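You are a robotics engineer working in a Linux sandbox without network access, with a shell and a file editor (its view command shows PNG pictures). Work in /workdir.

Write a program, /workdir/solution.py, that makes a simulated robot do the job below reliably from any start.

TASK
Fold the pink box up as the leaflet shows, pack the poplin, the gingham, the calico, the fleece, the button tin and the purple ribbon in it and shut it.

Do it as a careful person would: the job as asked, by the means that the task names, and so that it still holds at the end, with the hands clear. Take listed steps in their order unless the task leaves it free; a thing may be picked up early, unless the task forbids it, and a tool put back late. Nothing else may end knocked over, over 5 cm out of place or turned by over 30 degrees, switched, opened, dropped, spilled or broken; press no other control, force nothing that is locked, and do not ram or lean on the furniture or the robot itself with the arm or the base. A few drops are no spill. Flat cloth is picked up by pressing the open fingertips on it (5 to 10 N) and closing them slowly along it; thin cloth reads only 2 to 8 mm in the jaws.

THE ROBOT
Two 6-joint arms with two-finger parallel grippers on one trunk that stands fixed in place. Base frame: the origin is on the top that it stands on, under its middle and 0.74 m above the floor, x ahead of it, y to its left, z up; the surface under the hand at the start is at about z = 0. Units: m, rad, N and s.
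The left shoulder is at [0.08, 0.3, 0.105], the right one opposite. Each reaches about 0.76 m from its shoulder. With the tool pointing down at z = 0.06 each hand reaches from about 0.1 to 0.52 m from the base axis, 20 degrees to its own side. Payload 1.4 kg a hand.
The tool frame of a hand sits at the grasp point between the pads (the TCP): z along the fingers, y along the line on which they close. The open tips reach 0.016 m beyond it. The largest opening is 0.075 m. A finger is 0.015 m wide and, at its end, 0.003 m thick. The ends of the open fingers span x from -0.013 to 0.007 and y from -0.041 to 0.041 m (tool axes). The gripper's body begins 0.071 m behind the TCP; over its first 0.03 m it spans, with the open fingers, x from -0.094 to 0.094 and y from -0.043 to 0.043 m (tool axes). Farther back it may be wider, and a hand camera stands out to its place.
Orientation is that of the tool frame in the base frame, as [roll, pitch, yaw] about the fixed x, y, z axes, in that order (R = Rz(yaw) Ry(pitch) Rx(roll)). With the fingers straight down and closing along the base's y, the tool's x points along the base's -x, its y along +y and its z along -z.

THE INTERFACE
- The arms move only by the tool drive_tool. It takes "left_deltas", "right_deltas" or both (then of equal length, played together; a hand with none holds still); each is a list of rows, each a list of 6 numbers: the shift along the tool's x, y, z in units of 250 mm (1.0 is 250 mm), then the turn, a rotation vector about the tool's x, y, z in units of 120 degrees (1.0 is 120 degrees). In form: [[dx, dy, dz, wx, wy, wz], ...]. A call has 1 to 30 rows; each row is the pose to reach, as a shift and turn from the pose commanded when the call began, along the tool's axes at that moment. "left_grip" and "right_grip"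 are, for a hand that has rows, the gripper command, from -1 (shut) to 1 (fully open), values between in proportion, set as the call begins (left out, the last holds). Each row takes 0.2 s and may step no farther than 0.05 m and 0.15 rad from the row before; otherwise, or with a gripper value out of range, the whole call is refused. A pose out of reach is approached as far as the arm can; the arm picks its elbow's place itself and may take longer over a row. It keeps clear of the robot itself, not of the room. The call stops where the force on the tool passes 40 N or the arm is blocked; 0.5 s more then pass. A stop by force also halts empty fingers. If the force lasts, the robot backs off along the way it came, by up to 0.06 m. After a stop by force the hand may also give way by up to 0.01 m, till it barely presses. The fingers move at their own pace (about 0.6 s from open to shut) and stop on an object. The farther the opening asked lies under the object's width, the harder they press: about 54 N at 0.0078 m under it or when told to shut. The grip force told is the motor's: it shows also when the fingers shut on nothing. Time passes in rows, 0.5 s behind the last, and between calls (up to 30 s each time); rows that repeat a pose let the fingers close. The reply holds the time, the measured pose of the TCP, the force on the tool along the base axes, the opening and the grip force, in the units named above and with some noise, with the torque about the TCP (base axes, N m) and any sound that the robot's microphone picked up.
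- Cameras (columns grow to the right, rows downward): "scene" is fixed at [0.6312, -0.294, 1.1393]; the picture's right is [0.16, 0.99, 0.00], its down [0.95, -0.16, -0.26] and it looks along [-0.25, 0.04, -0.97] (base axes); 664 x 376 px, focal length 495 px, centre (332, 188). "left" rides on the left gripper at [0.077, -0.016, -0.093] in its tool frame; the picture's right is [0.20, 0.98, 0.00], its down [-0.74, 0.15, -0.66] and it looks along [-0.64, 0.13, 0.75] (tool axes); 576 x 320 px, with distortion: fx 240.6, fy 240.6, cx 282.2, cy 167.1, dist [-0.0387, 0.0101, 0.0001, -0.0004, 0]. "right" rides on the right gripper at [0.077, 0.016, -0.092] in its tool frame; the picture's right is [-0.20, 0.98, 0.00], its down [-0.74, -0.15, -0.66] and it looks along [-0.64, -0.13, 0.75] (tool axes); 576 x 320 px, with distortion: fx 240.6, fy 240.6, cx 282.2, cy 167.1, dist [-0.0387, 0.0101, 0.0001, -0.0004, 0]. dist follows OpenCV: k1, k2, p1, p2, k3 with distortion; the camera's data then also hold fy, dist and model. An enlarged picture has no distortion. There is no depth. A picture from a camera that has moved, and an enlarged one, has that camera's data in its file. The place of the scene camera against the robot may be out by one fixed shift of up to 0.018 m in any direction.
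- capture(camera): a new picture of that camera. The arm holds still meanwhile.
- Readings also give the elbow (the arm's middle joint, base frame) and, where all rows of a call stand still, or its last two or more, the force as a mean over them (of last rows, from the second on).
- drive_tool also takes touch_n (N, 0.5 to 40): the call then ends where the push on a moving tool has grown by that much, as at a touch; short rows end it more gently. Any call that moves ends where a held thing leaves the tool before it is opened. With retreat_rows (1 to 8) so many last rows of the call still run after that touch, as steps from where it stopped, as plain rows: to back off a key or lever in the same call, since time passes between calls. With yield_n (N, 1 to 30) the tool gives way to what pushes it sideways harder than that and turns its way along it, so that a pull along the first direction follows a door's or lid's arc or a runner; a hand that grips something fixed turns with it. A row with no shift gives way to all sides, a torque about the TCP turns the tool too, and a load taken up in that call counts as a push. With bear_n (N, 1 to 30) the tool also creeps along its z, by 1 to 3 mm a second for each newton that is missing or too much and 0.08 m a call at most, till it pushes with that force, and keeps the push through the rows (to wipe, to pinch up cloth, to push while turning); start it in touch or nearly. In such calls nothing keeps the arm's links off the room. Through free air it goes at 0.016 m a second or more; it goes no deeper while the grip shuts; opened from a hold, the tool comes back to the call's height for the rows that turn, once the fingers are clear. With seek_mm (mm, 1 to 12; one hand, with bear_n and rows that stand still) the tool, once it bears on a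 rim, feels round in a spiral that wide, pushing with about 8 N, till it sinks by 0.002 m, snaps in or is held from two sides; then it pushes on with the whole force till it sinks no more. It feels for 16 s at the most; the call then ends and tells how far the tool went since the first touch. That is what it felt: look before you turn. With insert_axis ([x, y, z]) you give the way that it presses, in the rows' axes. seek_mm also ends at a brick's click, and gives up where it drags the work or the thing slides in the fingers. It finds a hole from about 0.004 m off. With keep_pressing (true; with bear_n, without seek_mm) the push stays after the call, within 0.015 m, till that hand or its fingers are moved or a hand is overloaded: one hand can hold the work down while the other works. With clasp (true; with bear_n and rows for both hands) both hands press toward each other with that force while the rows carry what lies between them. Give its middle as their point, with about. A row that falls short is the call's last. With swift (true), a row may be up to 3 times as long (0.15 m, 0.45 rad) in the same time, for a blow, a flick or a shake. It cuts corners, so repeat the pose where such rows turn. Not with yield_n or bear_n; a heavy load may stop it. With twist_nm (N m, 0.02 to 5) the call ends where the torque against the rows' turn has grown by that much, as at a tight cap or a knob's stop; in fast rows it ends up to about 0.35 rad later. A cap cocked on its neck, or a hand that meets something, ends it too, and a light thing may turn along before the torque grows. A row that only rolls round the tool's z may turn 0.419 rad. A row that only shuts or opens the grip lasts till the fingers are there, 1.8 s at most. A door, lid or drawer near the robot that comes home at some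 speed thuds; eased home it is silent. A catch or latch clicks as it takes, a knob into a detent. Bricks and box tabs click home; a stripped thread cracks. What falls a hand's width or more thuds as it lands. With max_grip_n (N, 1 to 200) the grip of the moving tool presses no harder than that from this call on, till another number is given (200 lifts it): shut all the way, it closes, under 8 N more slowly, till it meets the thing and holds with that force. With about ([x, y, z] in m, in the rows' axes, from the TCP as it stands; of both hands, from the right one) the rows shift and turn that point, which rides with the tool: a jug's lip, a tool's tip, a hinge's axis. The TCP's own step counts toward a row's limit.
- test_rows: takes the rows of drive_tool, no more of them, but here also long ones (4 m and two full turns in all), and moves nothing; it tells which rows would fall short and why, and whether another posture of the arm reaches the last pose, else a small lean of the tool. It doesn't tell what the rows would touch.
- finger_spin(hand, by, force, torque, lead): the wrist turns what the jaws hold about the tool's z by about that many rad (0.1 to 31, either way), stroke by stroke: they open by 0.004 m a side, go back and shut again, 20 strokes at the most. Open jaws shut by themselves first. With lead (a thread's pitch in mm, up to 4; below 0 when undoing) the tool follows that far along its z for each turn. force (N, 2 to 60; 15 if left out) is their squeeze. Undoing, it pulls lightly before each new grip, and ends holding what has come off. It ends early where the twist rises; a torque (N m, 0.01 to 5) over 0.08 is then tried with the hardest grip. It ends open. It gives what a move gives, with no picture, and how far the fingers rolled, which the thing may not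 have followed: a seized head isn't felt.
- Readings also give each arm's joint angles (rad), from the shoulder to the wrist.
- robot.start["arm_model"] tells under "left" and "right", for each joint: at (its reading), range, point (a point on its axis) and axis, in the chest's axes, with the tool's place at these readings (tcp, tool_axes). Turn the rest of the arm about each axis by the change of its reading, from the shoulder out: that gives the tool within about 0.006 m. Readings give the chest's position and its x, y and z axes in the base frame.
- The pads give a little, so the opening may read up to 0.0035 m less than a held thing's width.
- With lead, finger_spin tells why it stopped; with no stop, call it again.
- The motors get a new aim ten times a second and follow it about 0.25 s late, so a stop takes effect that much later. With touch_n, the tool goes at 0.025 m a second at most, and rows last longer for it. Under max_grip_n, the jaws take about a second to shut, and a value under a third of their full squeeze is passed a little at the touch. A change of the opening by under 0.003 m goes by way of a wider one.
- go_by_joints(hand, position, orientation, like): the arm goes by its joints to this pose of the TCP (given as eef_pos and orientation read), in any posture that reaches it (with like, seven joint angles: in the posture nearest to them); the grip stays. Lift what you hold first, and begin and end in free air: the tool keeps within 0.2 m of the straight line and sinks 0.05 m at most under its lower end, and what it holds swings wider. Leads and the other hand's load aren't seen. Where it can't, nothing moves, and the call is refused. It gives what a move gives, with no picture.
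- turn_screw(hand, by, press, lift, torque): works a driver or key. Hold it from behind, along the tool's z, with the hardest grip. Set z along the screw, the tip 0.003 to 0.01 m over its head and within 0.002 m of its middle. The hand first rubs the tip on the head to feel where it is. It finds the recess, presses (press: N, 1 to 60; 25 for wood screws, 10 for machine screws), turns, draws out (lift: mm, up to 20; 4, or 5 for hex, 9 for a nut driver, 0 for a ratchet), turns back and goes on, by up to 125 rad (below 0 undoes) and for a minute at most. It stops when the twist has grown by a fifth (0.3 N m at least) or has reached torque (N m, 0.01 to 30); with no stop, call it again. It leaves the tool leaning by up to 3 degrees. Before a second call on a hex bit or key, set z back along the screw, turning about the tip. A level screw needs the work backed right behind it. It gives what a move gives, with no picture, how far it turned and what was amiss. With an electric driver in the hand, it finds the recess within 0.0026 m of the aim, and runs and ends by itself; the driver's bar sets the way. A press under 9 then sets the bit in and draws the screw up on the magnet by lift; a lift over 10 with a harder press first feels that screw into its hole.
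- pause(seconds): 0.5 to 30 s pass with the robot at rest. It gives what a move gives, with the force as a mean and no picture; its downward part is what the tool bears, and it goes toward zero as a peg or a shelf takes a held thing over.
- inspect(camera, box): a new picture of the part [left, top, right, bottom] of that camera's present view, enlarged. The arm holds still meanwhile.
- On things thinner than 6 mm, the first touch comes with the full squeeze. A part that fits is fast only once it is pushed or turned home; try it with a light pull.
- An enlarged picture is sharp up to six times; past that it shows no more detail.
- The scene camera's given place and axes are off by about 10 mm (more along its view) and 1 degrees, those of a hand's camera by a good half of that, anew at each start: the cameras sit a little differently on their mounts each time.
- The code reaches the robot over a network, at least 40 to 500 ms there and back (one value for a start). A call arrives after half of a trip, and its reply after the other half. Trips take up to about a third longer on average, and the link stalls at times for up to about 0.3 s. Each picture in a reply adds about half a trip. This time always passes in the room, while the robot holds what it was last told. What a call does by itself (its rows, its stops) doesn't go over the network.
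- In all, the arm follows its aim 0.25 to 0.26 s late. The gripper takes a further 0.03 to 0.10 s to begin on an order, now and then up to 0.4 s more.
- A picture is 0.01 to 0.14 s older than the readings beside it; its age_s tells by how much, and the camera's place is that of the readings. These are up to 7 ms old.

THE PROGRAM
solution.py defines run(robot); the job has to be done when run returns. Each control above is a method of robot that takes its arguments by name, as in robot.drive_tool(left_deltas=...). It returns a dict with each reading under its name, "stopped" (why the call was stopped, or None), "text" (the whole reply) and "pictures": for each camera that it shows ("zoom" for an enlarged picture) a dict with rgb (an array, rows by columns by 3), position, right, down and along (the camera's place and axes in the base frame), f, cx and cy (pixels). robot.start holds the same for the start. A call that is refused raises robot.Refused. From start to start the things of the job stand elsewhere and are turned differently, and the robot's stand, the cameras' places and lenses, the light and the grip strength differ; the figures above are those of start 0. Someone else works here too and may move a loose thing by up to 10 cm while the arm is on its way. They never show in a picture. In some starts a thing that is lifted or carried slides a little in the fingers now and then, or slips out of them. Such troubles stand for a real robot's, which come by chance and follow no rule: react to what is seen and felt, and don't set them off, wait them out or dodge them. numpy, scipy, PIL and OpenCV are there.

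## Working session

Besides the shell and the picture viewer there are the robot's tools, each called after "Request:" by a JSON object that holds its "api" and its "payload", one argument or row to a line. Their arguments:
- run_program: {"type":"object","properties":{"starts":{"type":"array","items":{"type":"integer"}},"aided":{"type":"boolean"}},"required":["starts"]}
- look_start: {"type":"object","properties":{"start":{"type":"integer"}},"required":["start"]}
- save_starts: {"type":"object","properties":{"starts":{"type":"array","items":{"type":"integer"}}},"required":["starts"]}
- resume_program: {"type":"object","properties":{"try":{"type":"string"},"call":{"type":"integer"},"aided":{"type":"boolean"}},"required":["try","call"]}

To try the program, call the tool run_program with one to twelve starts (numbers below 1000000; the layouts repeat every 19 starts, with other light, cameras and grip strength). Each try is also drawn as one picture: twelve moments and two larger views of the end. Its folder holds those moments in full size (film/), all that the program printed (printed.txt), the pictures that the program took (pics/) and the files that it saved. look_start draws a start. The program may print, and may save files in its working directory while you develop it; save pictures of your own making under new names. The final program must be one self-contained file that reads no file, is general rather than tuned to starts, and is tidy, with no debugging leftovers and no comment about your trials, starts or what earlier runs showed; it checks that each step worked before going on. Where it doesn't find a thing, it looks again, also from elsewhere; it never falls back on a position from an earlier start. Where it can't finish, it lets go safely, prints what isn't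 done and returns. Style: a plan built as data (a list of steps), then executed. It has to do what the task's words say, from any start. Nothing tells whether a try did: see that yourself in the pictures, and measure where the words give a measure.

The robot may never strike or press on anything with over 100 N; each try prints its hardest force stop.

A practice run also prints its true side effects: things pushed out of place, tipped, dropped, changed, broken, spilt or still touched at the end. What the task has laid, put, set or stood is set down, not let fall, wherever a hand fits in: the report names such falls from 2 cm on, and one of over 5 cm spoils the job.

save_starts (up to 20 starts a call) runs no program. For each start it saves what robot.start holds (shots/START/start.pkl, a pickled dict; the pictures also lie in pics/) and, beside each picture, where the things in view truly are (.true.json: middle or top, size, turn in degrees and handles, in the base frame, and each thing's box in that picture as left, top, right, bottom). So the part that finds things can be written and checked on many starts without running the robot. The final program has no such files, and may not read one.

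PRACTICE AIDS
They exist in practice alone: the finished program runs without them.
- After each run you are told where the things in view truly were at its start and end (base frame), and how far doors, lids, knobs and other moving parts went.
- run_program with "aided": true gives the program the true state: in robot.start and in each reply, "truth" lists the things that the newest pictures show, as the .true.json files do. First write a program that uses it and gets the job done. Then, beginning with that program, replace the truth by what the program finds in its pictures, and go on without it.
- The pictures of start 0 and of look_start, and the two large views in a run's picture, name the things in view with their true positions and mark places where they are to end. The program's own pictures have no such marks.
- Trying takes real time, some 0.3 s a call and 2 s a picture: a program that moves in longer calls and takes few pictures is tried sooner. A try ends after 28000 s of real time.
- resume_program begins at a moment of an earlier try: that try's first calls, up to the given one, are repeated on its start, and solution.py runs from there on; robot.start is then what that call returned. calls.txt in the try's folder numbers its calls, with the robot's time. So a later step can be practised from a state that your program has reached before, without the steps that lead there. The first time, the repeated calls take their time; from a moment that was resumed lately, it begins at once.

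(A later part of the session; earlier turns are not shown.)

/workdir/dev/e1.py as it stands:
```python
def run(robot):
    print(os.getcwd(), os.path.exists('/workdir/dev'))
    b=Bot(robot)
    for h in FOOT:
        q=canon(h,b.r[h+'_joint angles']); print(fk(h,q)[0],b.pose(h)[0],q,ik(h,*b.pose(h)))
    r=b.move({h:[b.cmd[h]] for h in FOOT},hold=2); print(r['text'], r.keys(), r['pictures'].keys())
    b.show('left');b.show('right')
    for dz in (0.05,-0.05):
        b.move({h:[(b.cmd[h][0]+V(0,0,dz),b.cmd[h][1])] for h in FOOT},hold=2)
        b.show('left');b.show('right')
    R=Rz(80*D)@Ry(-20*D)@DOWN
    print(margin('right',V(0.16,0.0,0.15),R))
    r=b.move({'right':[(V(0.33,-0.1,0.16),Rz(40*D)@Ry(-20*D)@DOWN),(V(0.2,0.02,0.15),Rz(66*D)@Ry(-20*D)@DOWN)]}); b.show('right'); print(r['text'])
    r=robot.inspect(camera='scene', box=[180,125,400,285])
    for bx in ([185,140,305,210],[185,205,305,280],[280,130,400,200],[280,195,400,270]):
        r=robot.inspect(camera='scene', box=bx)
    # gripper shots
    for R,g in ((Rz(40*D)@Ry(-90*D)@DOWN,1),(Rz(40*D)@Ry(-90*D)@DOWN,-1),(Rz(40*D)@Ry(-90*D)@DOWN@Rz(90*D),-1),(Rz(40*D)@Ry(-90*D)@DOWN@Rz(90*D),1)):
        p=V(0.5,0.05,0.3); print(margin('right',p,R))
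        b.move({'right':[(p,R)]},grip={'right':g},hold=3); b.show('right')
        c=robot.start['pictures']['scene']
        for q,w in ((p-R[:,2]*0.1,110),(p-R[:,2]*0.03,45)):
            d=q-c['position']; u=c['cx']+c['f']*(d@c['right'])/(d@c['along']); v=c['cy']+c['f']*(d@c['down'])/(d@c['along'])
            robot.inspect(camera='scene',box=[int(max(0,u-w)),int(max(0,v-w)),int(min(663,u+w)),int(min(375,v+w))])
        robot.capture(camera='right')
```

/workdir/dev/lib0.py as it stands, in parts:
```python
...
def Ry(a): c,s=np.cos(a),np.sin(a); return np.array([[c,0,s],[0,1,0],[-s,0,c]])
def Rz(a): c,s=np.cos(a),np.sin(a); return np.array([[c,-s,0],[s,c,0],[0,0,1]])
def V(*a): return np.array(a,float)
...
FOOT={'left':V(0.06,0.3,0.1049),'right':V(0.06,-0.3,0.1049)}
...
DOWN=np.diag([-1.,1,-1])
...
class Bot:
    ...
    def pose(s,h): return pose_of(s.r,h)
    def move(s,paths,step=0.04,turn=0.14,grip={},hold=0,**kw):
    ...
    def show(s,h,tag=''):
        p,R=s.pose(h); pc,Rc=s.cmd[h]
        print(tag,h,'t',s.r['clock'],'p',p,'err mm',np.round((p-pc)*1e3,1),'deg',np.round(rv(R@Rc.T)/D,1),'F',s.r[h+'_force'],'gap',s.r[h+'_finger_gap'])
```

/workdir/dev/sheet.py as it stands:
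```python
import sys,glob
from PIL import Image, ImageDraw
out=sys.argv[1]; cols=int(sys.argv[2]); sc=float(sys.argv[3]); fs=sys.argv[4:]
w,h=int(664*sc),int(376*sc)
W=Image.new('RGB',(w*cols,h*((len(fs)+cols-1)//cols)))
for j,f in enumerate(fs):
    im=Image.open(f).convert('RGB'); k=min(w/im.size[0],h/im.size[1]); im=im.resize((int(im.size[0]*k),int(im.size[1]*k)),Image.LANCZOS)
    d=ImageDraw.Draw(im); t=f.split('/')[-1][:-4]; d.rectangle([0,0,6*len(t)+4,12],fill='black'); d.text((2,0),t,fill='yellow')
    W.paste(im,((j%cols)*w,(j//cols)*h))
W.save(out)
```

View /workdir/pics/a.png

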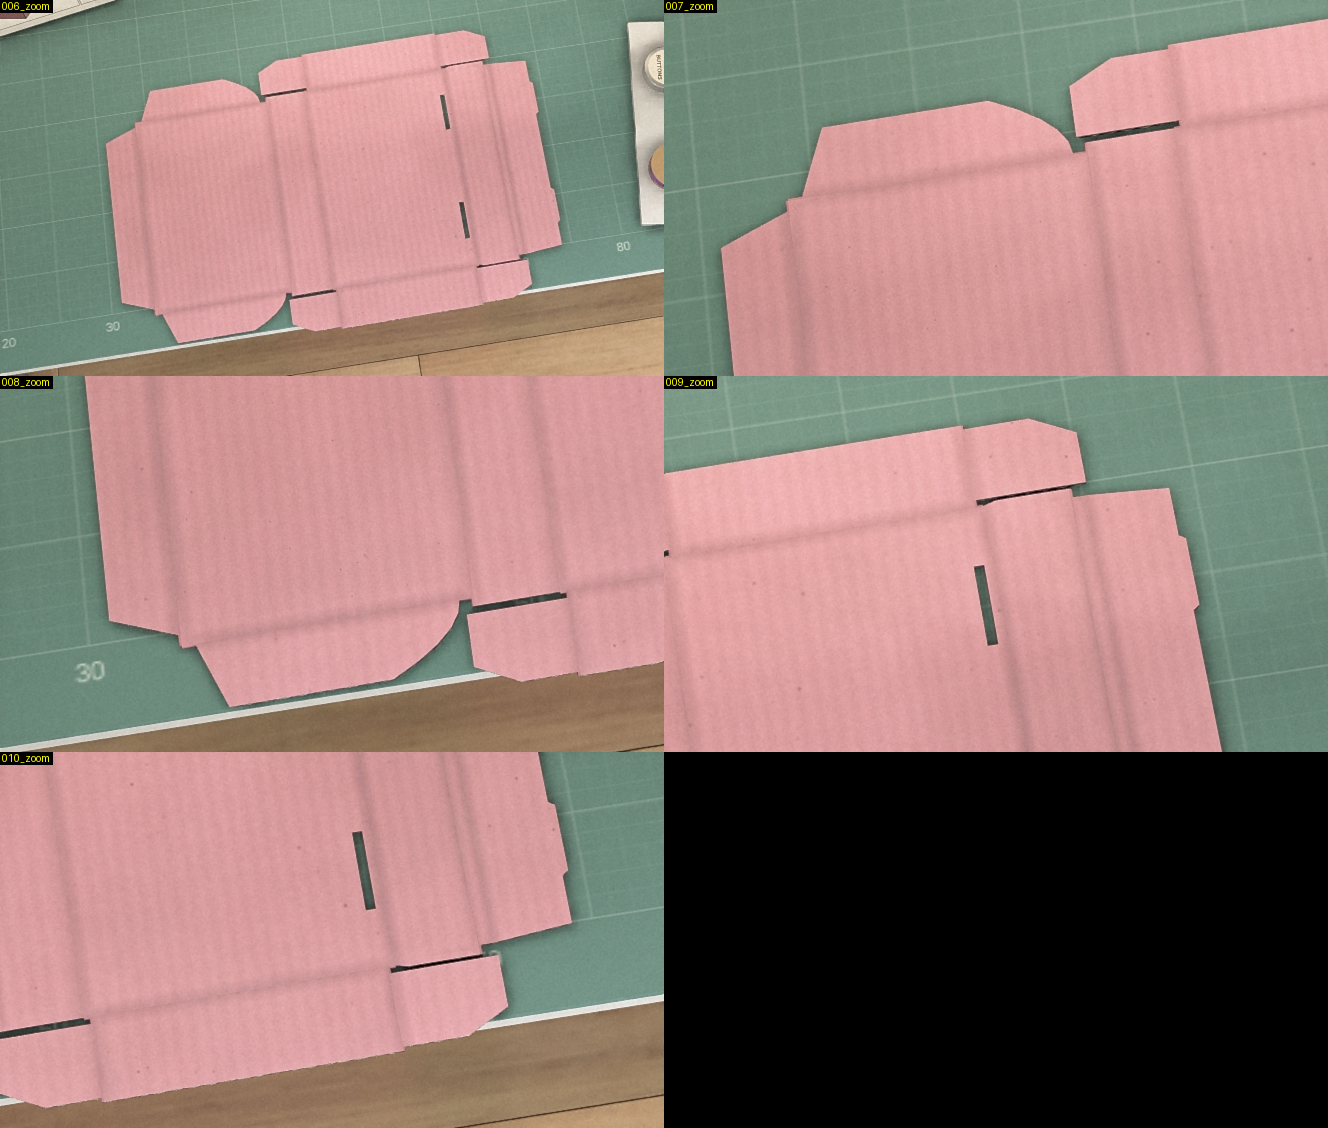

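View /workdir/pics/b.png

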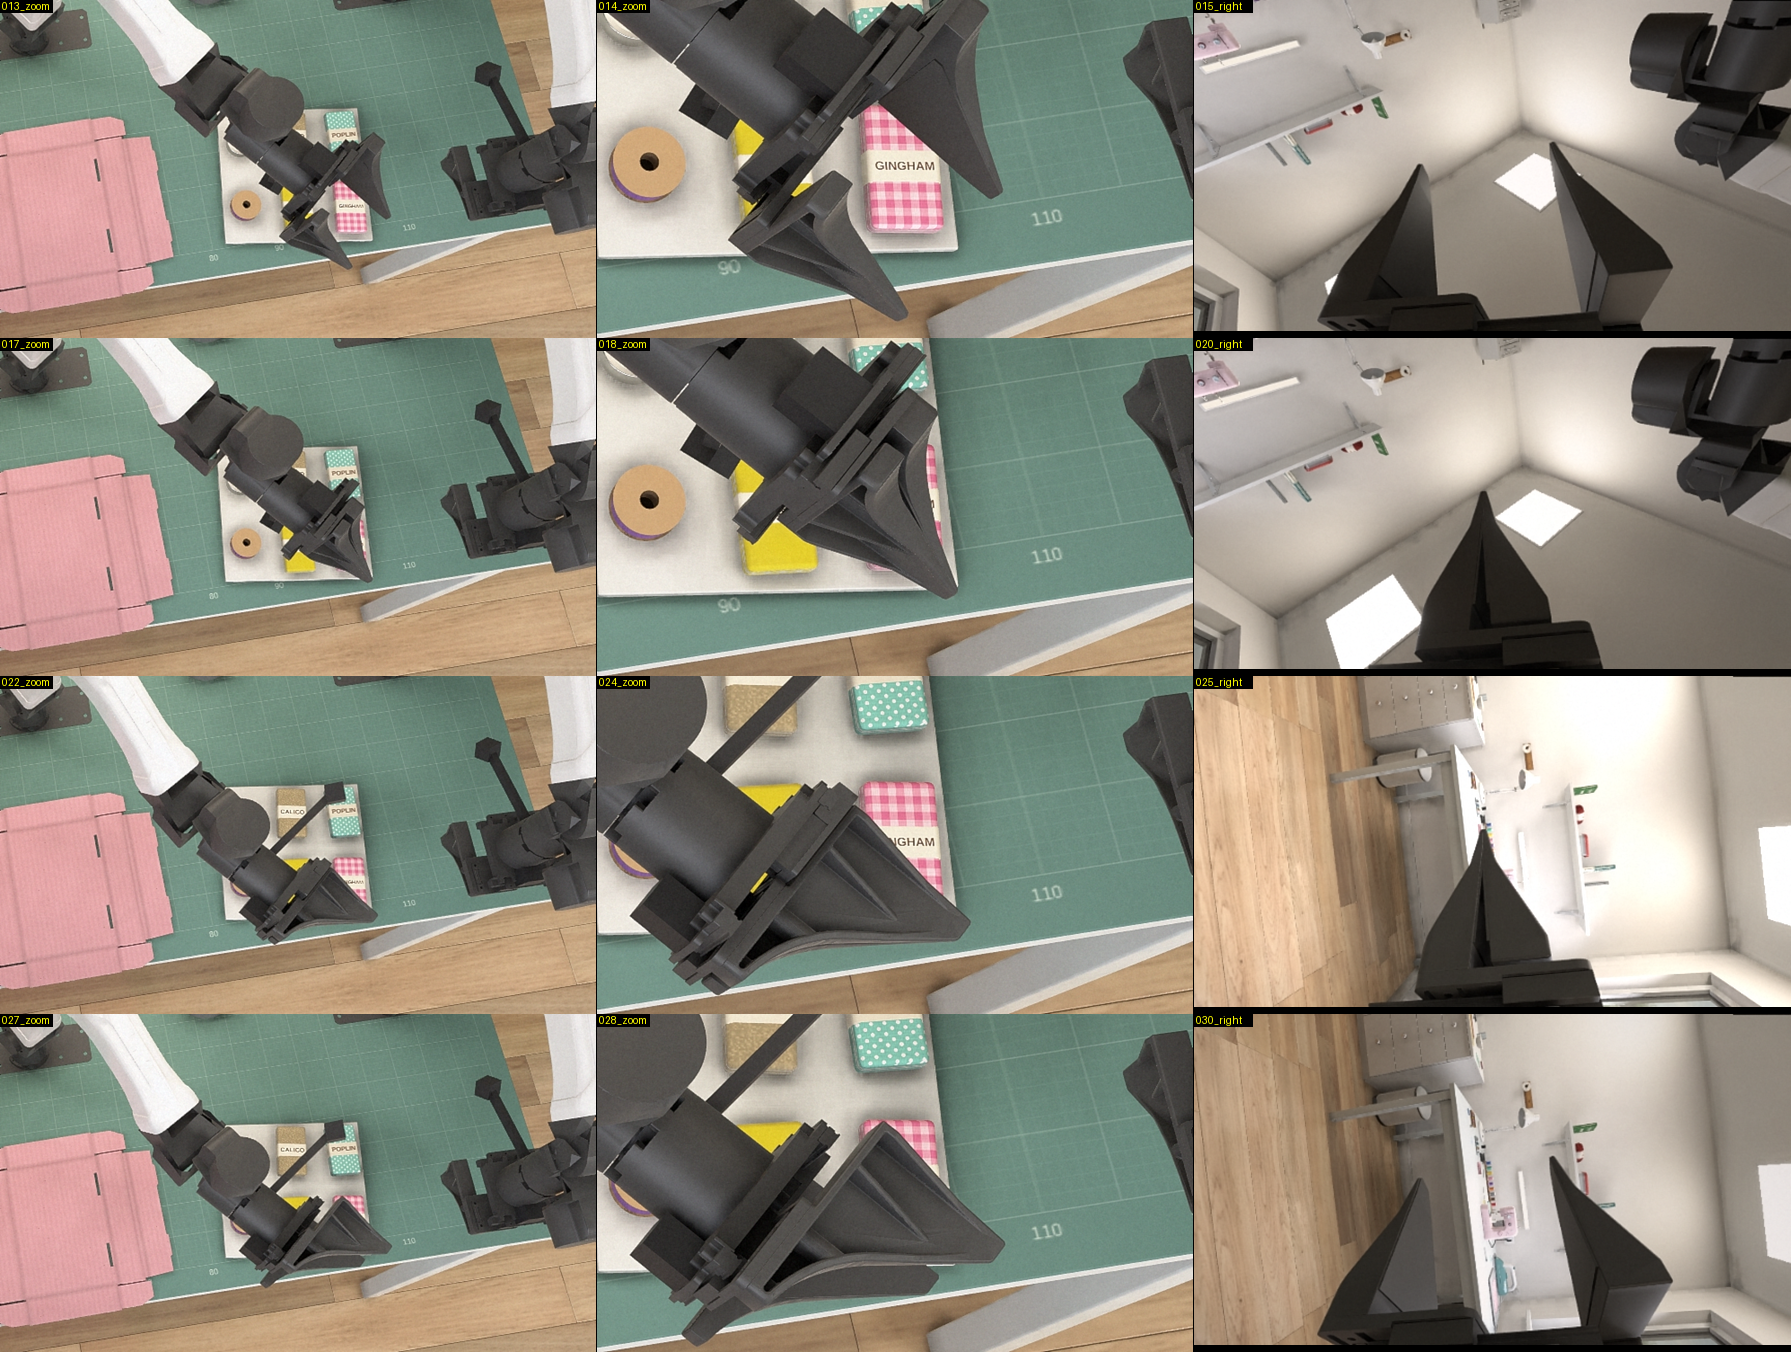

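```bash
cd /workdir; cat > dev/rect1.py <<'EOF'
exec(open('dev/lib0.py').read())
import cv2
def load(f):
    c=json.load(open(f+'.json')); c={k:np.array(v) if isinstance(v,list) else v for k,v in c.items()}; c['rgb']=cv2.imread(f+'.png'); return c
def proj(c,P):
    d=P-c['position']; z=d@c['along']; return np.stack([c['cx']+c['f']*(d@c['right'])/z,c['cy']+c['f']*(d@c['down'])/z],-1)
def warp(cs,P):
    out=np.zeros(P.shape[:2]+(3,),np.uint8)
    for c in cs:
        uv=proj(c,P).astype(np.float32); im=cv2.remap(c['rgb'],uv[...,0],uv[...,1],cv2.INTER_LINEAR)
        m=(uv[...,0]>1)&(uv[...,0]<662)&(uv[...,1]>1)&(uv[...,1]<374); out[m]=im[m]
    return out
d='runs/003_start0/pics/'
cs=[load(d+f'{i:03d}_zoom') for i in (6,7,8,9,10)]
s=0.00025
ys=np.arange(-0.19,0.30,s); xs=np.arange(-0.17,0.17,s)
Y,X=np.meshgrid(ys,xs); P=np.stack([X,Y,0*X+0.003],-1)@Rz(-179.2*D).T+V(0.357,-0.29,0)
im=warp(cs,P); f=cv2.GaussianBlur(im.astype(np.float32),(0,0),1.5)
m=((f[...,2]-f[...,1])>15).astype(np.uint8)
cn,_=cv2.findContours(m,cv2.RETR_LIST,cv2.CHAIN_APPROX_NONE)
cn=sorted(cn,key=cv2.contourArea)[::-1]
m=((f[...,2]>150)&(f[...,0]>0.9*f[...,1])&(f[...,2]-f[...,1]>10)).astype(np.uint8)
cn,_=cv2.findContours(m,cv2.RETR_LIST,cv2.CHAIN_APPROX_NONE)
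cn=sorted(cn,key=cv2.contourArea)[::-1]
for c in cn[:3]:
    a=cv2.approxPolyDP(c,2.5,True)[:,0]
    print([(round(float(xs[v]*1e3),1),round(float(ys[u]*1e3),1)) for u,v in a])
# finger
R=Rz(40*D)@Ry(-90*D)@DOWN@Rz(90*D); p=V(0.4979,0.0508,0.2774)
s=0.00025
zs=np.arange(-0.30,0.04,s); xs=np.arange(-0.13,0.11,s)
Z,X=np.meshgrid(zs,xs); P=np.stack([X,0*X,Z],-1)@R.T+p
im=warp([load(d+'022_zoom'),load(d+'024_zoom')],P); im=(255*(im/255.)**0.6).astype(np.uint8)
for z in np.arange(-0.30,0.04,0.02): u=int((z+0.3)/s); cv2.line(im,(u,0),(u,2000),(0,0,255),1); cv2.putText(im,'%d'%round(z*1e3),(u+2,12),0,0.4,(255,0,0))
for x in np.arange(-0.12,0.11,0.02): v=int((x+0.13)/s); cv2.line(im,(0,v),(2000,v),(0,0,255),1); cv2.putText(im,'%d'%round(x*1e3),(2,v-2),0,0.4,(255,0,0))
cv2.imwrite('pics/a.png',im)
EOF
python3 dev/rect1.py
```

```text
[(-140.8, -190.0), (-139.2, -105.0), (-138.7, -104.2), (-130.7, -118.2), (-106.7, -118.2), (-106.5, -68.2), (-105.7, -67.7), (-103.7, -68.5), (-103.2, -71.0), (-104.5, -76.2), (-104.7, -110.2), (-104.2, -111.2), (-100.5, -112.0), (-100.2, -124.7), (-97.5, -155.0), (-76.5, -155.0), (-72.7, -158.2), (-42.2, -158.5), (-39.5, -155.5), (37.5, -156.0), (41.0, -159.2), (71.8, -159.5), (74.3, -156.5), (96.0, -156.7), (97.0, -155.2), (99.8, -113.7), (103.5, -113.0), (104.3, -111.2), (104.3, -77.5), (103.0, -73.7), (103.3, -70.2), (105.8, -69.7), (106.3, -70.5), (106.5, -120.2), (130.3, -120.2), (140.3, -101.0), (140.5, -70.7), (142.5, -69.5), (143.3, 69.3), (141.3, 70.8), (141.5, 96.0), (131.5, 116.0), (107.5, 116.3), (107.0, 70.5), (104.8, 70.0), (103.5, 73.3), (104.0, 111.8), (103.3, 113.0), (99.8, 114.0), (99.8, 117.8), (100.8, 119.3), (107.8, 121.3), (112.3, 124.3), (118.5, 131.0), (124.8, 140.5), (131.0, 152.8), (131.5, 227.8), (100.8, 240.8), (101.0, 246.0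), (99.8, 247.5), (95.5, 247.5), (83.3, 278.3), (-79.0, 279.8), (-90.7, 250.3), (-91.7, 249.3), (-95.7, 249.3), (-97.5, 248.0), (-97.2, 242.5), (-127.7, 230.0), (-128.2, 155.3), (-121.7, 142.3), (-116.0, 133.3), (-109.5, 126.0), (-103.2, 122.0), (-98.5, 121.0), (-97.7, 119.8), (-98.0, 115.8), (-101.2, 115.0), (-101.7, 113.3), (-101.7, 75.5), (-103.0, 72.3), (-105.0, 71.8), (-105.0, 117.5), (-105.5, 118.3), (-128.7, 118.5), (-134.7, 109.8), (-134.7, 144.3), (-135.2, 108.0), (-139.7, 98.3), (-140.0, 73.3), (-141.8, 72.0), (-143.0, -62.7), (-142.8, -67.2), (-141.0, -68.7), (-141.2, -95.0), (-139.2, -102.2)]
[(-75.7, -64.5), (-74.7, -61.7), (-41.2, -62.0), (-38.0, -62.7), (-38.0, -66.5), (-38.7, -67.2), (-74.5, -67.0), (-75.5, -66.5)]
[(38.0, -67.2), (38.8, -62.7), (71.0, -63.0), (75.5, -64.0), (75.0, -68.0)]
```

View /workdir/pics/a.png

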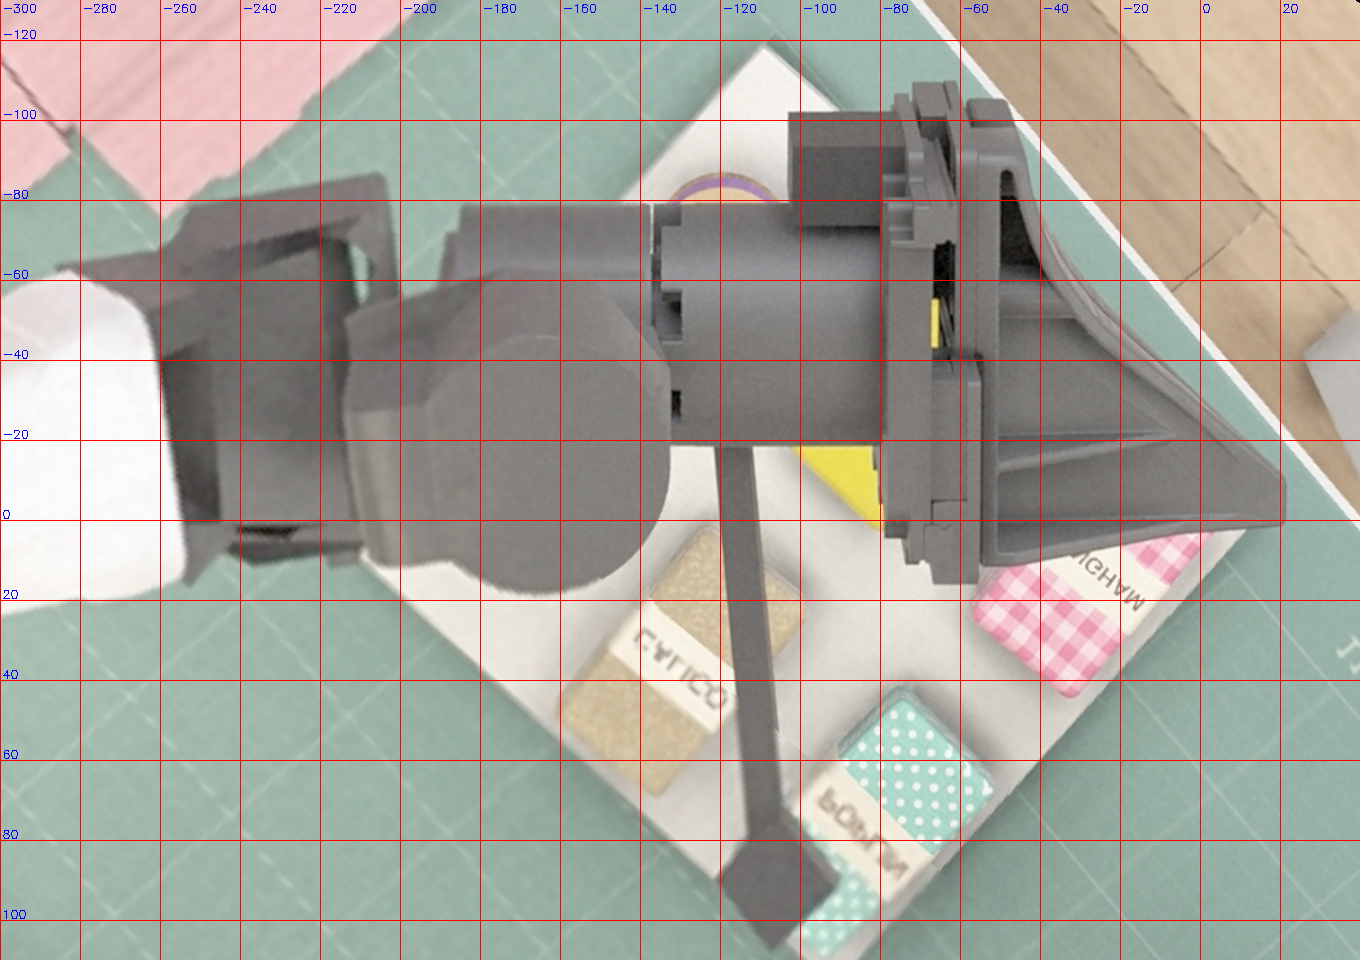

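```bash
cd /workdir; cat >> dev/lib0.py <<'EOF'
AB={'left side':'LS','right side':'RS','back wall':'BW','front wall':'FW','left back ear':'LBE','right back ear':'RBE','left front ear':'LFE','right front ear':'RFE','wall top':'WT','inner wall':'IW','lid':'LID','left lid wing':'LW','right lid wing':'RW','lid flap':'FL'}
def tr(r):
    T={t['name']:t for t in r.get('truth') or []}
    s=''
    if 'pink box' in T: t=T['pink box']; s='box %s yaw %s tilt %s |'%(t['centre'],t['yaw'],t['tilt'])
    for n,a in AB.items():
        if 'pink box '+n in T: s+=' %s %.0f'%(a,T['pink box '+n]['now'])
    return s
def boxT(r):
    t={t['name']:t for t in r['truth']}['pink box']; return V(*t['centre'][:2],0),Rz(t['yaw']*D)
def zoom(robot,q,w=60):
    c=robot.start['pictures']['scene'] if 'scene' in robot.start['pictures'] else None
    if c is None: robot.start['pictures']['scene']=c=robot.capture(camera='scene')['pictures']['scene']
    d=q-c['position']; u=c['cx']+c['f']*(d@c['right'])/(d@c['along']); v=c['cy']+c['f']*(d@c['down'])/(d@c['along'])
    return robot.inspect(camera='scene',box=[int(max(0,u-w)),int(max(0,v-w*.56)),int(min(663,u+w)),int(min(375,v+w*.56))])
EOF
cat > dev/e2.py <<'EOF'
def run(robot):
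    b=Bot(robot); h='right'
    for dz in (0.0,0.002,0.002,0.05,-0.05,0.05,-0.05):
        b.move({h:[(b.cmd[h][0]+V(0,0,dz),b.cmd[h][1])] for h in FOOT})
        b.show('left');b.show('right')
    b.cmd={k:b.pose(k) for k in FOOT}
    c,B=boxT(b.r)
    robot.capture(camera='scene')
    # side flap nearest to left: push at its edge with shut fingers
    R=B@Rz(-90*D)@DOWN
    p=c+B@V(0.155,0,0)
    b.move({h:[(p+V(0,0,0.08),R),(p+V(0,0,0.035),R)]},grip={h:-1}); b.show(h)
    r=b.move({h:[(p+V(0,0,0.0),R)]},touch_n=4); b.show(h); print(r['text'])
    p=b.pose(h)[0]
    for i in range(1,8):
        b.move({h:[(p+B@V(-0.005*i,0,0),R)]}); b.show(h); print(tr(b.r))
    zoom(robot,p); robot.capture(camera=h)
    b.move({h:[(b.cmd[h][0]+V(0,0,0.05),R)]}); print(tr(b.r))
    # pinch
    r=robot.capture(camera='scene'); c,B=boxT(r); R=B@Rz(-90*D)@DOWN
    p=c+B@V(0.12,0,0)
    b.move({h:[(p+V(0,0,0.06),R),(p+V(0,0,0.035),R)]},grip={h:1}); b.show(h)
    r=b.move({h:[(p+V(0,0,0.0),R)]},touch_n=6); b.show(h)
    zoom(robot,p); robot.capture(camera=h)
    for g in (0.8,0.6,0.4,0.2,0,-0.2,-0.4):
        b.move({h:[b.cmd[h]]},grip={h:g}); b.show(h); print(tr(b.r))
    zoom(robot,p); robot.capture(camera=h)
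EOF
cat dev/lib0.py dev/e2.py > solution.py
```

```text
(no output)
```

Request:
{"api": "run_program", "payload": {
  "starts": [15],
  "aided": true
}}

```text
start 15: the program ran to its end; ended at 27 s after 34 calls; force stops 0; side effects: kit box right side is still touched; picture: runs/004_start15/film.png
truly, at the start (base frame, m): pink box middle [0.313, -0.298, 0.002], turned 84.0 degrees; poplin middle [0.279, 0.215, 0.016], turned -35.0 degrees; gingham middle [0.367, 0.146, 0.016], turned -40.0 degrees; calico middle [0.231, 0.153, 0.016], turned -41.0 degrees; fleece middle [0.32, 0.084, 0.016], turned -36.0 degrees; button tin middle [0.189, 0.087, 0.017], turned -38.0 degrees; purple ribbon middle [0.268, 0.026, 0.017], turned -38.0 degrees; pink box front wall middle [0.404, -0.308, 0.002], turned to -0.0 degrees (shut 90.0, open 0.0); pink box wall top middle [0.426, -0.311, 0.002], turned to -0.0 degrees (shut 90.0, open 0.0); pink box inner wall middle [0.448, -0.313, 0.002], turned to 0.0 degrees (shut 90.0, open 0.0); pink box right front ear middle [0.418, -0.188, 0.002], turned to 0.0 degrees (shut 90.0, open 0.0); pink box left front ear middle [0.391, -0.429, 0.002], turned to 0.0 degrees (shut 90.0, open 0.0); pink box right side middle [0.326, -0.178, 0.002], turned to 0.0 degrees (shut 90.0, open 0.0); pink box left side middle [0.299, -0.418, 0.002], turned to 0.0 degrees (shut 90.0, open 0.0); pink box back wall middle [0.222, -0.288, 0.002], turned to -0.0 degrees (shut 90.0, open 0.0); pink box right back ear middle [0.236, -0.168, 0.002], turned to 0.0 degrees (shut 90.0, open 0.0)
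truly, at the end (base frame, m): pink box middle [0.306, -0.33, 0.002], turned 82.0 degrees; poplin middle [0.279, 0.215, 0.016], turned -35.0 degrees; pink box inside top [0.304, -0.33, 0.003], turned 82.0 degrees; gingham middle [0.367, 0.146, 0.016], turned -40.0 degrees; calico middle [0.231, 0.153, 0.016], turned -41.0 degrees; fleece middle [0.32, 0.084, 0.016], turned -36.0 degrees; button tin middle [0.189, 0.087, 0.017], turned -38.0 degrees; purple ribbon middle [0.268, 0.026, 0.017], turned -38.0 degrees; pink box right side middle [0.324, -0.21, 0.002], turned to 0.4 degrees (shut 90.0, open 0.0); pink box right front ear middle [0.415, -0.224, 0.002], turned to 0.0 degrees (shut 90.0, open 0.0); pink box right back ear middle [0.234, -0.198, 0.002], turned to 0.0 degrees (shut 90.0, open 0.0); pink box front wall middle [0.396, -0.344, 0.002], turned to 0.2 degrees (shut 90.0, open 0.0); pink box back wall middle [0.216, -0.317, 0.002], turned to 0.1 degrees (shut 90.0, open 0.0); pink box wall top middle [0.419, -0.347, 0.002], turned to 0.0 degrees (shut 90.0, open 0.0); pink box inner wall middle [0.441, -0.35, 0.002], turned to 0.0 degrees (shut 90.0, open 0.0); pink box lid middle [0.131, -0.305, 0.002], turned to -0.1 degrees (shut 90.0, open 0.0)
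truly, parts that move: pink box front wall turns from 90 (shut) to 0 (open) degrees: -0 at the start, -0 to 0.2 on the way, 0.2 at the end; pink box wall top turns from 90 (shut) to 0 (open) degrees: -0 at the start, -0 to -0 on the way, 0 at the end; pink box inner wall turns from 90 (shut) to 0 (open) degrees: 0 at the start, 0 to 0 on the way, 0 at the end; pink box right front ear turns from 90 (shut) to 0 (open) degrees: 0 at the start, 0 to 0 on the way, 0 at the end; pink box left front ear turns from 90 (shut) to 0 (open) degrees: 0 at the start, 0 to 0 on the way, 0 at the end; pink box right side turns from 90 (shut) to 0 (open) degrees: 0 at the start, 0 to 1.3 on the way, 0.4 at the end; pink box left side turns from 90 (shut) to 0 (open) degrees: 0 at the start, 0 to 0 on the way, 0 at the end; pink box back wall turns from 90 (shut) to 0 (open) degrees: -0 at the start, -0 to 0.1 on the way, 0.1 at the end
72  0.0172] err mm [0.6 2.7 0.3] deg [ 0.1  0.1 -0.2] F [0.0, 0.2, 1.0] gap 0.0
box [0.309, -0.311, 0.002] yaw 82.0 tilt 0 | RS -0 BW -0 FW 0 RBE 0 RFE 0 WT -0 IW -0 LID 0 RW -0
 right t 14.9 p [ 0.3271 -0.1724  0.0173] err mm [0.6 2.4 0.4] deg [ 0.1  0.1 -0.1] F [1.3, 1.6, 0.2] gap 0.0
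box [0.308, -0.316, 0.002] yaw 82.0 tilt 0 | RS -0 BW -0 FW 0 RBE 0 RFE 0 WT -0 IW -0 LID 0 RW -0
 right t 15.7 p [ 0.3269 -0.1761  0.0174] err mm [1.  3.7 0.5] deg [ 0.1 -0.  -0.1] F [0.7, 2.0, -0.5] gap 0.0
box [0.307, -0.32, 0.002] yaw 82.0 tilt 0 | RS -0 BW -0 FW 0 RBE 0 RFE 0 WT -0 IW -0 RW -0
box [0.307, -0.32, 0.002] yaw 81.0 tilt 0 | RS -0 BW -0 FW 0 RBE 0 RFE 0 WT -0 IW -0 RW -0
 right t 18.0 p [ 0.3267 -0.2     0.0371] err mm [0.9 1.5 2.1] deg [-0.1 -0.3 -0. ] F [-0.1, -0.5, 0.3] gap 0.0747
STOPPED stopped in row 1 (right hand): the force on the tool changed by as much as was asked; the commanded pose now lies on the row's line, as far along as the tool got
 right t 19.9 p [ 0.3266 -0.2019  0.0186] err mm [0. 0. 0.] deg [0. 0. 0.] F [-0.2, -0.1, 0.1] gap 0.0747
 right t 21.2 p [ 0.3273 -0.2016  0.0178] err mm [ 0.7  0.3 -0.8] deg [ 0.1 -0.3 -0. ] F [0.8, 0.0, -0.2] gap 0.0679
box [0.307, -0.32, 0.002] yaw 81.0 tilt 0 | RS 0 BW 0 FW 0 RBE 0 RFE 0 WT -0 IW -0 RW -0
 right t 22.0 p [ 0.3266 -0.2022  0.0177] err mm [ 0.  -0.3 -0.9] deg [-0.1 -0.2  0. ] F [0.5, 0.3, 0.9] gap 0.0598
box [0.307, -0.319, 0.002] yaw 82.0 tilt 0 | RS 0 BW 0 FW 0 RBE 0 RFE 0 WT -0 IW -0 RW -0
 right t 22.9 p [ 0.3265 -0.2028  0.0179] err mm [-0.1 -0.9 -0.7] deg [-0.2 -0.1  0. ] F [0.0, -0.1, -0.7] gap 0.0529
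box [0.308, -0.318, 0.002] yaw 82.0 tilt 0 | RS 0 BW -0 FW 0 RBE 0 RFE 0 WT 0 IW -0 RW 0
 right t 23.9 p [ 0.327  -0.2023  0.0182] err mm [ 0.4 -0.4 -0.4] deg [-0.2 -0.3  0. ] F [-0.6, -0.5, -0.4] gap 0.0449
box [0.307, -0.322, 0.002] yaw 82.0 tilt 0 | RS 1 BW 0 FW 0 RBE 0 RFE 0 WT 0 IW -0 RW 0
 right t 24.9 p [ 0.3278 -0.202   0.0181] err mm [ 1.2 -0.1 -0.5] deg [-0.1 -0.3 -0. ] F [0.8, 0.8, 1.1] gap 0.0377
box [0.307, -0.325, 0.002] yaw 82.0 tilt 0 | RS 1 BW 0 FW 0 RBE 0 RFE 0 WT 0 IW -0 RW 0
 right t 25.9 p [ 0.3286 -0.2012  0.0188] err mm [2.  0.7 0.2] deg [ 0.1 -0.6 -0.1] F [0.0, -0.2, 0.4] gap 0.0299
box [0.307, -0.328, 0.002] yaw 82.0 tilt 0 | RS 1 BW 0 FW 0 RBE 0 RFE 0 WT 0 IW 0 RW 0
 right t 26.7 p [ 0.3286 -0.2011  0.0187] err mm [2.  0.8 0.1] deg [ 0.3 -0.5 -0.2] F [0.8, 0.6, -0.1] gap 0.023
box [0.306, -0.33, 0.002] yaw 82.0 tilt 0 | RS 0 BW 0 FW 0 RBE 0 RFE 0 WT 0 IW 0 RW 0
```

```bash
cd /workdir; d=$(ls -d runs/* | tail -1); cat $d/printed.txt; python3 dev/sheet.py pics/a.png 2 1 $(ls $d/pics/*.png | grep -v scene| sed -n 3,20p)
```

```text
 left t 0.8 p [0.398  0.2965 0.1055] err mm [ 0.1 -0.3  0. ] deg [ 0.  -0.  -0.1] F [-0.1, -0.4, -0.3] gap 0.075
 right t 0.8 p [ 0.3984 -0.2968  0.1203] err mm [0.  0.2 0. ] deg [0. 0. 0.] F [0.7, 0.5, -0.4] gap 0.075
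 left t 1.6 p [0.3976 0.2968 0.1068] err mm [-0.3  0.  -0.7] deg [ 0.  -0.  -0.1] F [0.6, 0.4, 0.2] gap 0.075
 right t 1.6 p [ 0.3976 -0.2976  0.1212] err mm [-0.8 -0.6 -1.1] deg [ 0.   0.1 -0. ] F [-0.8, 0.6, -0.1] gap 0.075
 left t 2.4 p [0.3985 0.2967 0.1093] err mm [ 0.6 -0.1 -0.2] deg [-0.  -0.1 -0.1] F [-1.6, -0.1, -1.4] gap 0.075
 right t 2.4 p [ 0.3986 -0.2968  0.1245] err mm [0.2 0.2 0.2] deg [-0.  -0.1  0.1] F [0.3, 0.2, 1.4] gap 0.075
 left t 3.2 p [0.3973 0.297  0.1348] err mm [ -0.6   0.2 -24.7] deg [-0.  -0.3  0. ] F [-1.2, -0.9, -0.3] gap 0.075
 right t 3.2 p [ 0.3984 -0.296   0.1465] err mm [  0.    1.  -27.8] deg [-0.  -0.5  0.2] F [3.3, 2.0, 0.6] gap 0.075
 left t 4.2 p [0.3981 0.2961 0.0839] err mm [  0.2  -0.7 -25.6] deg [ 0.   0.1 -0.1] F [-1.5, -0.1, 0.1] gap 0.075
 right t 4.2 p [ 0.3985 -0.2974  0.0959] err mm [  0.1  -0.4 -28.4] deg [-0.  -0.2 -0. ] F [2.0, 0.5, 0.9] gap 0.075
 left t 5.2 p [0.3982 0.2974 0.1371] err mm [  0.3   0.6 -22.4] deg [ 0.  -0.3  0.1] F [-2.5, 0.6, -2.0] gap 0.075
 right t 5.2 p [ 0.397  -0.2967  0.1464] err mm [ -1.4   0.3 -27.9] deg [-0.  -0.3  0.1] F [-3.1, 0.5, -1.6] gap 0.075
 left t 6.2 p [0.3993 0.296  0.0849] err mm [  1.4  -0.8 -24.6] deg [ 0.   0.1 -0.1] F [0.4, 0.1, 0.4] gap 0.075
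 right t 6.2 p [ 0.3975 -0.2962  0.0935] err mm [ -0.9   0.8 -30.8] deg [-0.   0.1  0.2] F [0.7, 0.0, 0.7] gap 0.075
 right t 8.3 p [ 0.331  -0.1444  0.0371] err mm [ 1.8 -0.6  2.1] deg [ 0.5 -0.6 -0.1] F [0.3, 0.3, 1.3] gap 0.0
STOPPED stopped in row 1 (right hand): the force on the tool changed by as much as was asked; the commanded pose now lies on the row's line, as far along as the tool got
 right t 10.2 p [ 0.3296 -0.145   0.0169] err mm [0. 0. 0.] deg [0. 0. 0.] F [0.3, 0.0, -0.9] gap 0.0
clock: 10.2
left_eef_pos: [0.399, 0.2962, 0.0849]
left_orientation: [-3.138, -0.023, 3.14]
left_force: [-0.4, 0.2, 0.4]
left_torque: [0.02, 0.05, 0.0]
left_finger_gap: 0.075
left_grasp_force: 0.0
left_joint angles: [0.009, 0.459, 0.0, 1.421, 1.285, 1.567, 0.007]
left_elbow: [0.1971, 0.2991, 0.3421]
right_eef_pos: [0.3296, -0.145, 0.0169]
right_orientation: [3.135, 0.004, 3.035]
right_force: [0.3, 0.0, -0.9]
right_torque: [0.01, 0.0, 0.01]
right_finger_gap: 0.0
right_grasp_force: 39.8
right_joint angles: [0.445, 0.358, 0.0, 1.84, 0.939, 1.566, 0.552]
right_elbow: [0.1611, -0.2519, 0.3522]
right joints allow a turn about the tool's z of: [1.396, -2.793]
chest position: [0.0001, 0.0002, 0.1049]
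chest axes: [[1.0, 0.0, 0.0], [0.0, 1.0, 0.0], [0.0, 0.0, 1.0]]
stopped in row 1 (right hand): the force on the tool changed by as much as was asked; the commanded pose now lies on the row's line, as far along as the tool got
 right t 11.0 p [ 0.3297 -0.1483  0.017 ] err mm [0.6 1.7 0.1] deg [-0.1 -0.   0. ] F [-1.4, 0.8, -0.5] gap 0.0
box [0.313, -0.298, 0.002] yaw 84.0 tilt 0 | RS 0 BW -0 FW -0 RBE 0 RFE 0 WT -0 IW 0 RW 0
 right t 11.8 p [ 0.3297 -0.1529  0.0166] err mm [ 1.1  2.  -0.3] deg [ 0.  -0.  -0.1] F [0.7, -0.1, 0.2] gap 0.0
box [0.313, -0.298, 0.002] yaw 84.0 tilt 0 | RS 0 BW -0 FW -0 RBE 0 RFE 0 WT -0 IW 0 LID 0 RW 0
 right t 12.6 p [ 0.3297 -0.1576  0.017 ] err mm [1.7 2.3 0.1] deg [ 0.1 -0.1 -0.2] F [1.4, 0.7, 1.2] gap 0.0
box [0.312, -0.301, 0.002] yaw 83.0 tilt 0 | RS -0 BW -0 FW 0 RBE 0 RFE 0 WT -0 IW -0 LID 0 RW 0
 right t 13.3 p [ 0.3284 -0.1624  0.0172] err mm [0.9 2.5 0.3] deg [ 0.1 -0.  -0.1] F [1.4, 1.8, 0.4] gap 0.0
box [0.31, -0.306, 0.002] yaw 83.0 tilt 0 | RS -0 BW -0 FW 0 RBE 0 RFE 0 WT -0 IW -0 LID 0 RW -0
 right t 14.1 p [ 0.3276 -0.1672  0.0172] err mm [0.6 2.7 0.3] deg [ 0.1  0.1 -0.2] F [0.0, 0.2, 1.0] gap 0.0
box [0.309, -0.311, 0.002] yaw 82.0 tilt 0 | RS -0 BW -0 FW 0 RBE 0 RFE 0 WT -0 IW -0 LID 0 RW -0
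 right t 14.9 p [ 0.3271 -0.1724  0.0173] err mm [0.6 2.4 0.4] deg [ 0.1  0.1 -0.1] F [1.3, 1.6, 0.2] gap 0.0
box [0.308, -0.316, 0.002] yaw 82.0 tilt 0 | RS -0 BW -0 FW 0 RBE 0 RFE 0 WT -0 IW -0 LID 0 RW -0
 right t 15.7 p [ 0.3269 -0.1761  0.0174] err mm [1.  3.7 0.5] deg [ 0.1 -0.  -0.1] F [0.7, 2.0, -0.5] gap 0.0
box [0.307, -0.32, 0.002] yaw 82.0 tilt 0 | RS -0 BW -0 FW 0 RBE 0 RFE 0 WT -0 IW -0 RW -0
box [0.307, -0.32, 0.002] yaw 81.0 tilt 0 | RS -0 BW -0 FW 0 RBE 0 RFE 0 WT -0 IW -0 RW -0
 right t 18.0 p [ 0.3267 -0.2     0.0371] err mm [0.9 1.5 2.1] deg [-0.1 -0.3 -0. ] F [-0.1, -0.5, 0.3] gap 0.0747
STOPPED stopped in row 1 (right hand): the force on the tool changed by as much as was asked; the commanded pose now lies on the row's line, as far along as the tool got
 right t 19.9 p [ 0.3266 -0.2019  0.0186] err mm [0. 0. 0.] deg [0. 0. 0.] F [-0.2, -0.1, 0.1] gap 0.0747
 right t 21.2 p [ 0.3273 -0.2016  0.0178] err mm [ 0.7  0.3 -0.8] deg [ 0.1 -0.3 -0. ] F [0.8, 0.0, -0.2] gap 0.0679
box [0.307, -0.32, 0.002] yaw 81.0 tilt 0 | RS 0 BW 0 FW 0 RBE 0 RFE 0 WT -0 IW -0 RW -0
 right t 22.0 p [ 0.3266 -0.2022  0.0177] err mm [ 0.  -0.3 -0.9] deg [-0.1 -0.2  0. ] F [0.5, 0.3, 0.9] gap 0.0598
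box [0.307, -0.319, 0.002] yaw 82.0 tilt 0 | RS 0 BW 0 FW 0 RBE 0 RFE 0 WT -0 IW -0 RW -0
 right t 22.9 p [ 0.3265 -0.2028  0.0179] err mm [-0.1 -0.9 -0.7] deg [-0.2 -0.1  0. ] F [0.0, -0.1, -0.7] gap 0.0529
box [0.308, -0.318, 0.002] yaw 82.0 tilt 0 | RS 0 BW -0 FW 0 RBE 0 RFE 0 WT 0 IW -0 RW 0
 right t 23.9 p [ 0.327  -0.2023  0.0182] err mm [ 0.4 -0.4 -0.4] deg [-0.2 -0.3  0. ] F [-0.6, -0.5, -0.4] gap 0.0449
box [0.307, -0.322, 0.002] yaw 82.0 tilt 0 | RS 1 BW 0 FW 0 RBE 0 RFE 0 WT 0 IW -0 RW 0
 right t 24.9 p [ 0.3278 -0.202   0.0181] err mm [ 1.2 -0.1 -0.5] deg [-0.1 -0.3 -0. ] F [0.8, 0.8, 1.1] gap 0.0377
box [0.307, -0.325, 0.002] yaw 82.0 tilt 0 | RS 1 BW 0 FW 0 RBE 0 RFE 0 WT 0 IW -0 RW 0
 right t 25.9 p [ 0.3286 -0.2012  0.0188] err mm [2.  0.7 0.2] deg [ 0.1 -0.6 -0.1] F [0.0, -0.2, 0.4] gap 0.0299
box [0.307, -0.328, 0.002] yaw 82.0 tilt 0 | RS 1 BW 0 FW 0 RBE 0 RFE 0 WT 0 IW 0 RW 0
 right t 26.7 p [ 0.3286 -0.2011  0.0187] err mm [2.  0.8 0.1] deg [ 0.3 -0.5 -0.2] F [0.8, 0.6, -0.1] gap 0.023
box [0.306, -0.33, 0.002] yaw 82.0 tilt 0 | RS 0 BW 0 FW 0 RBE 0 RFE 0 WT 0 IW 0 RW 0
```

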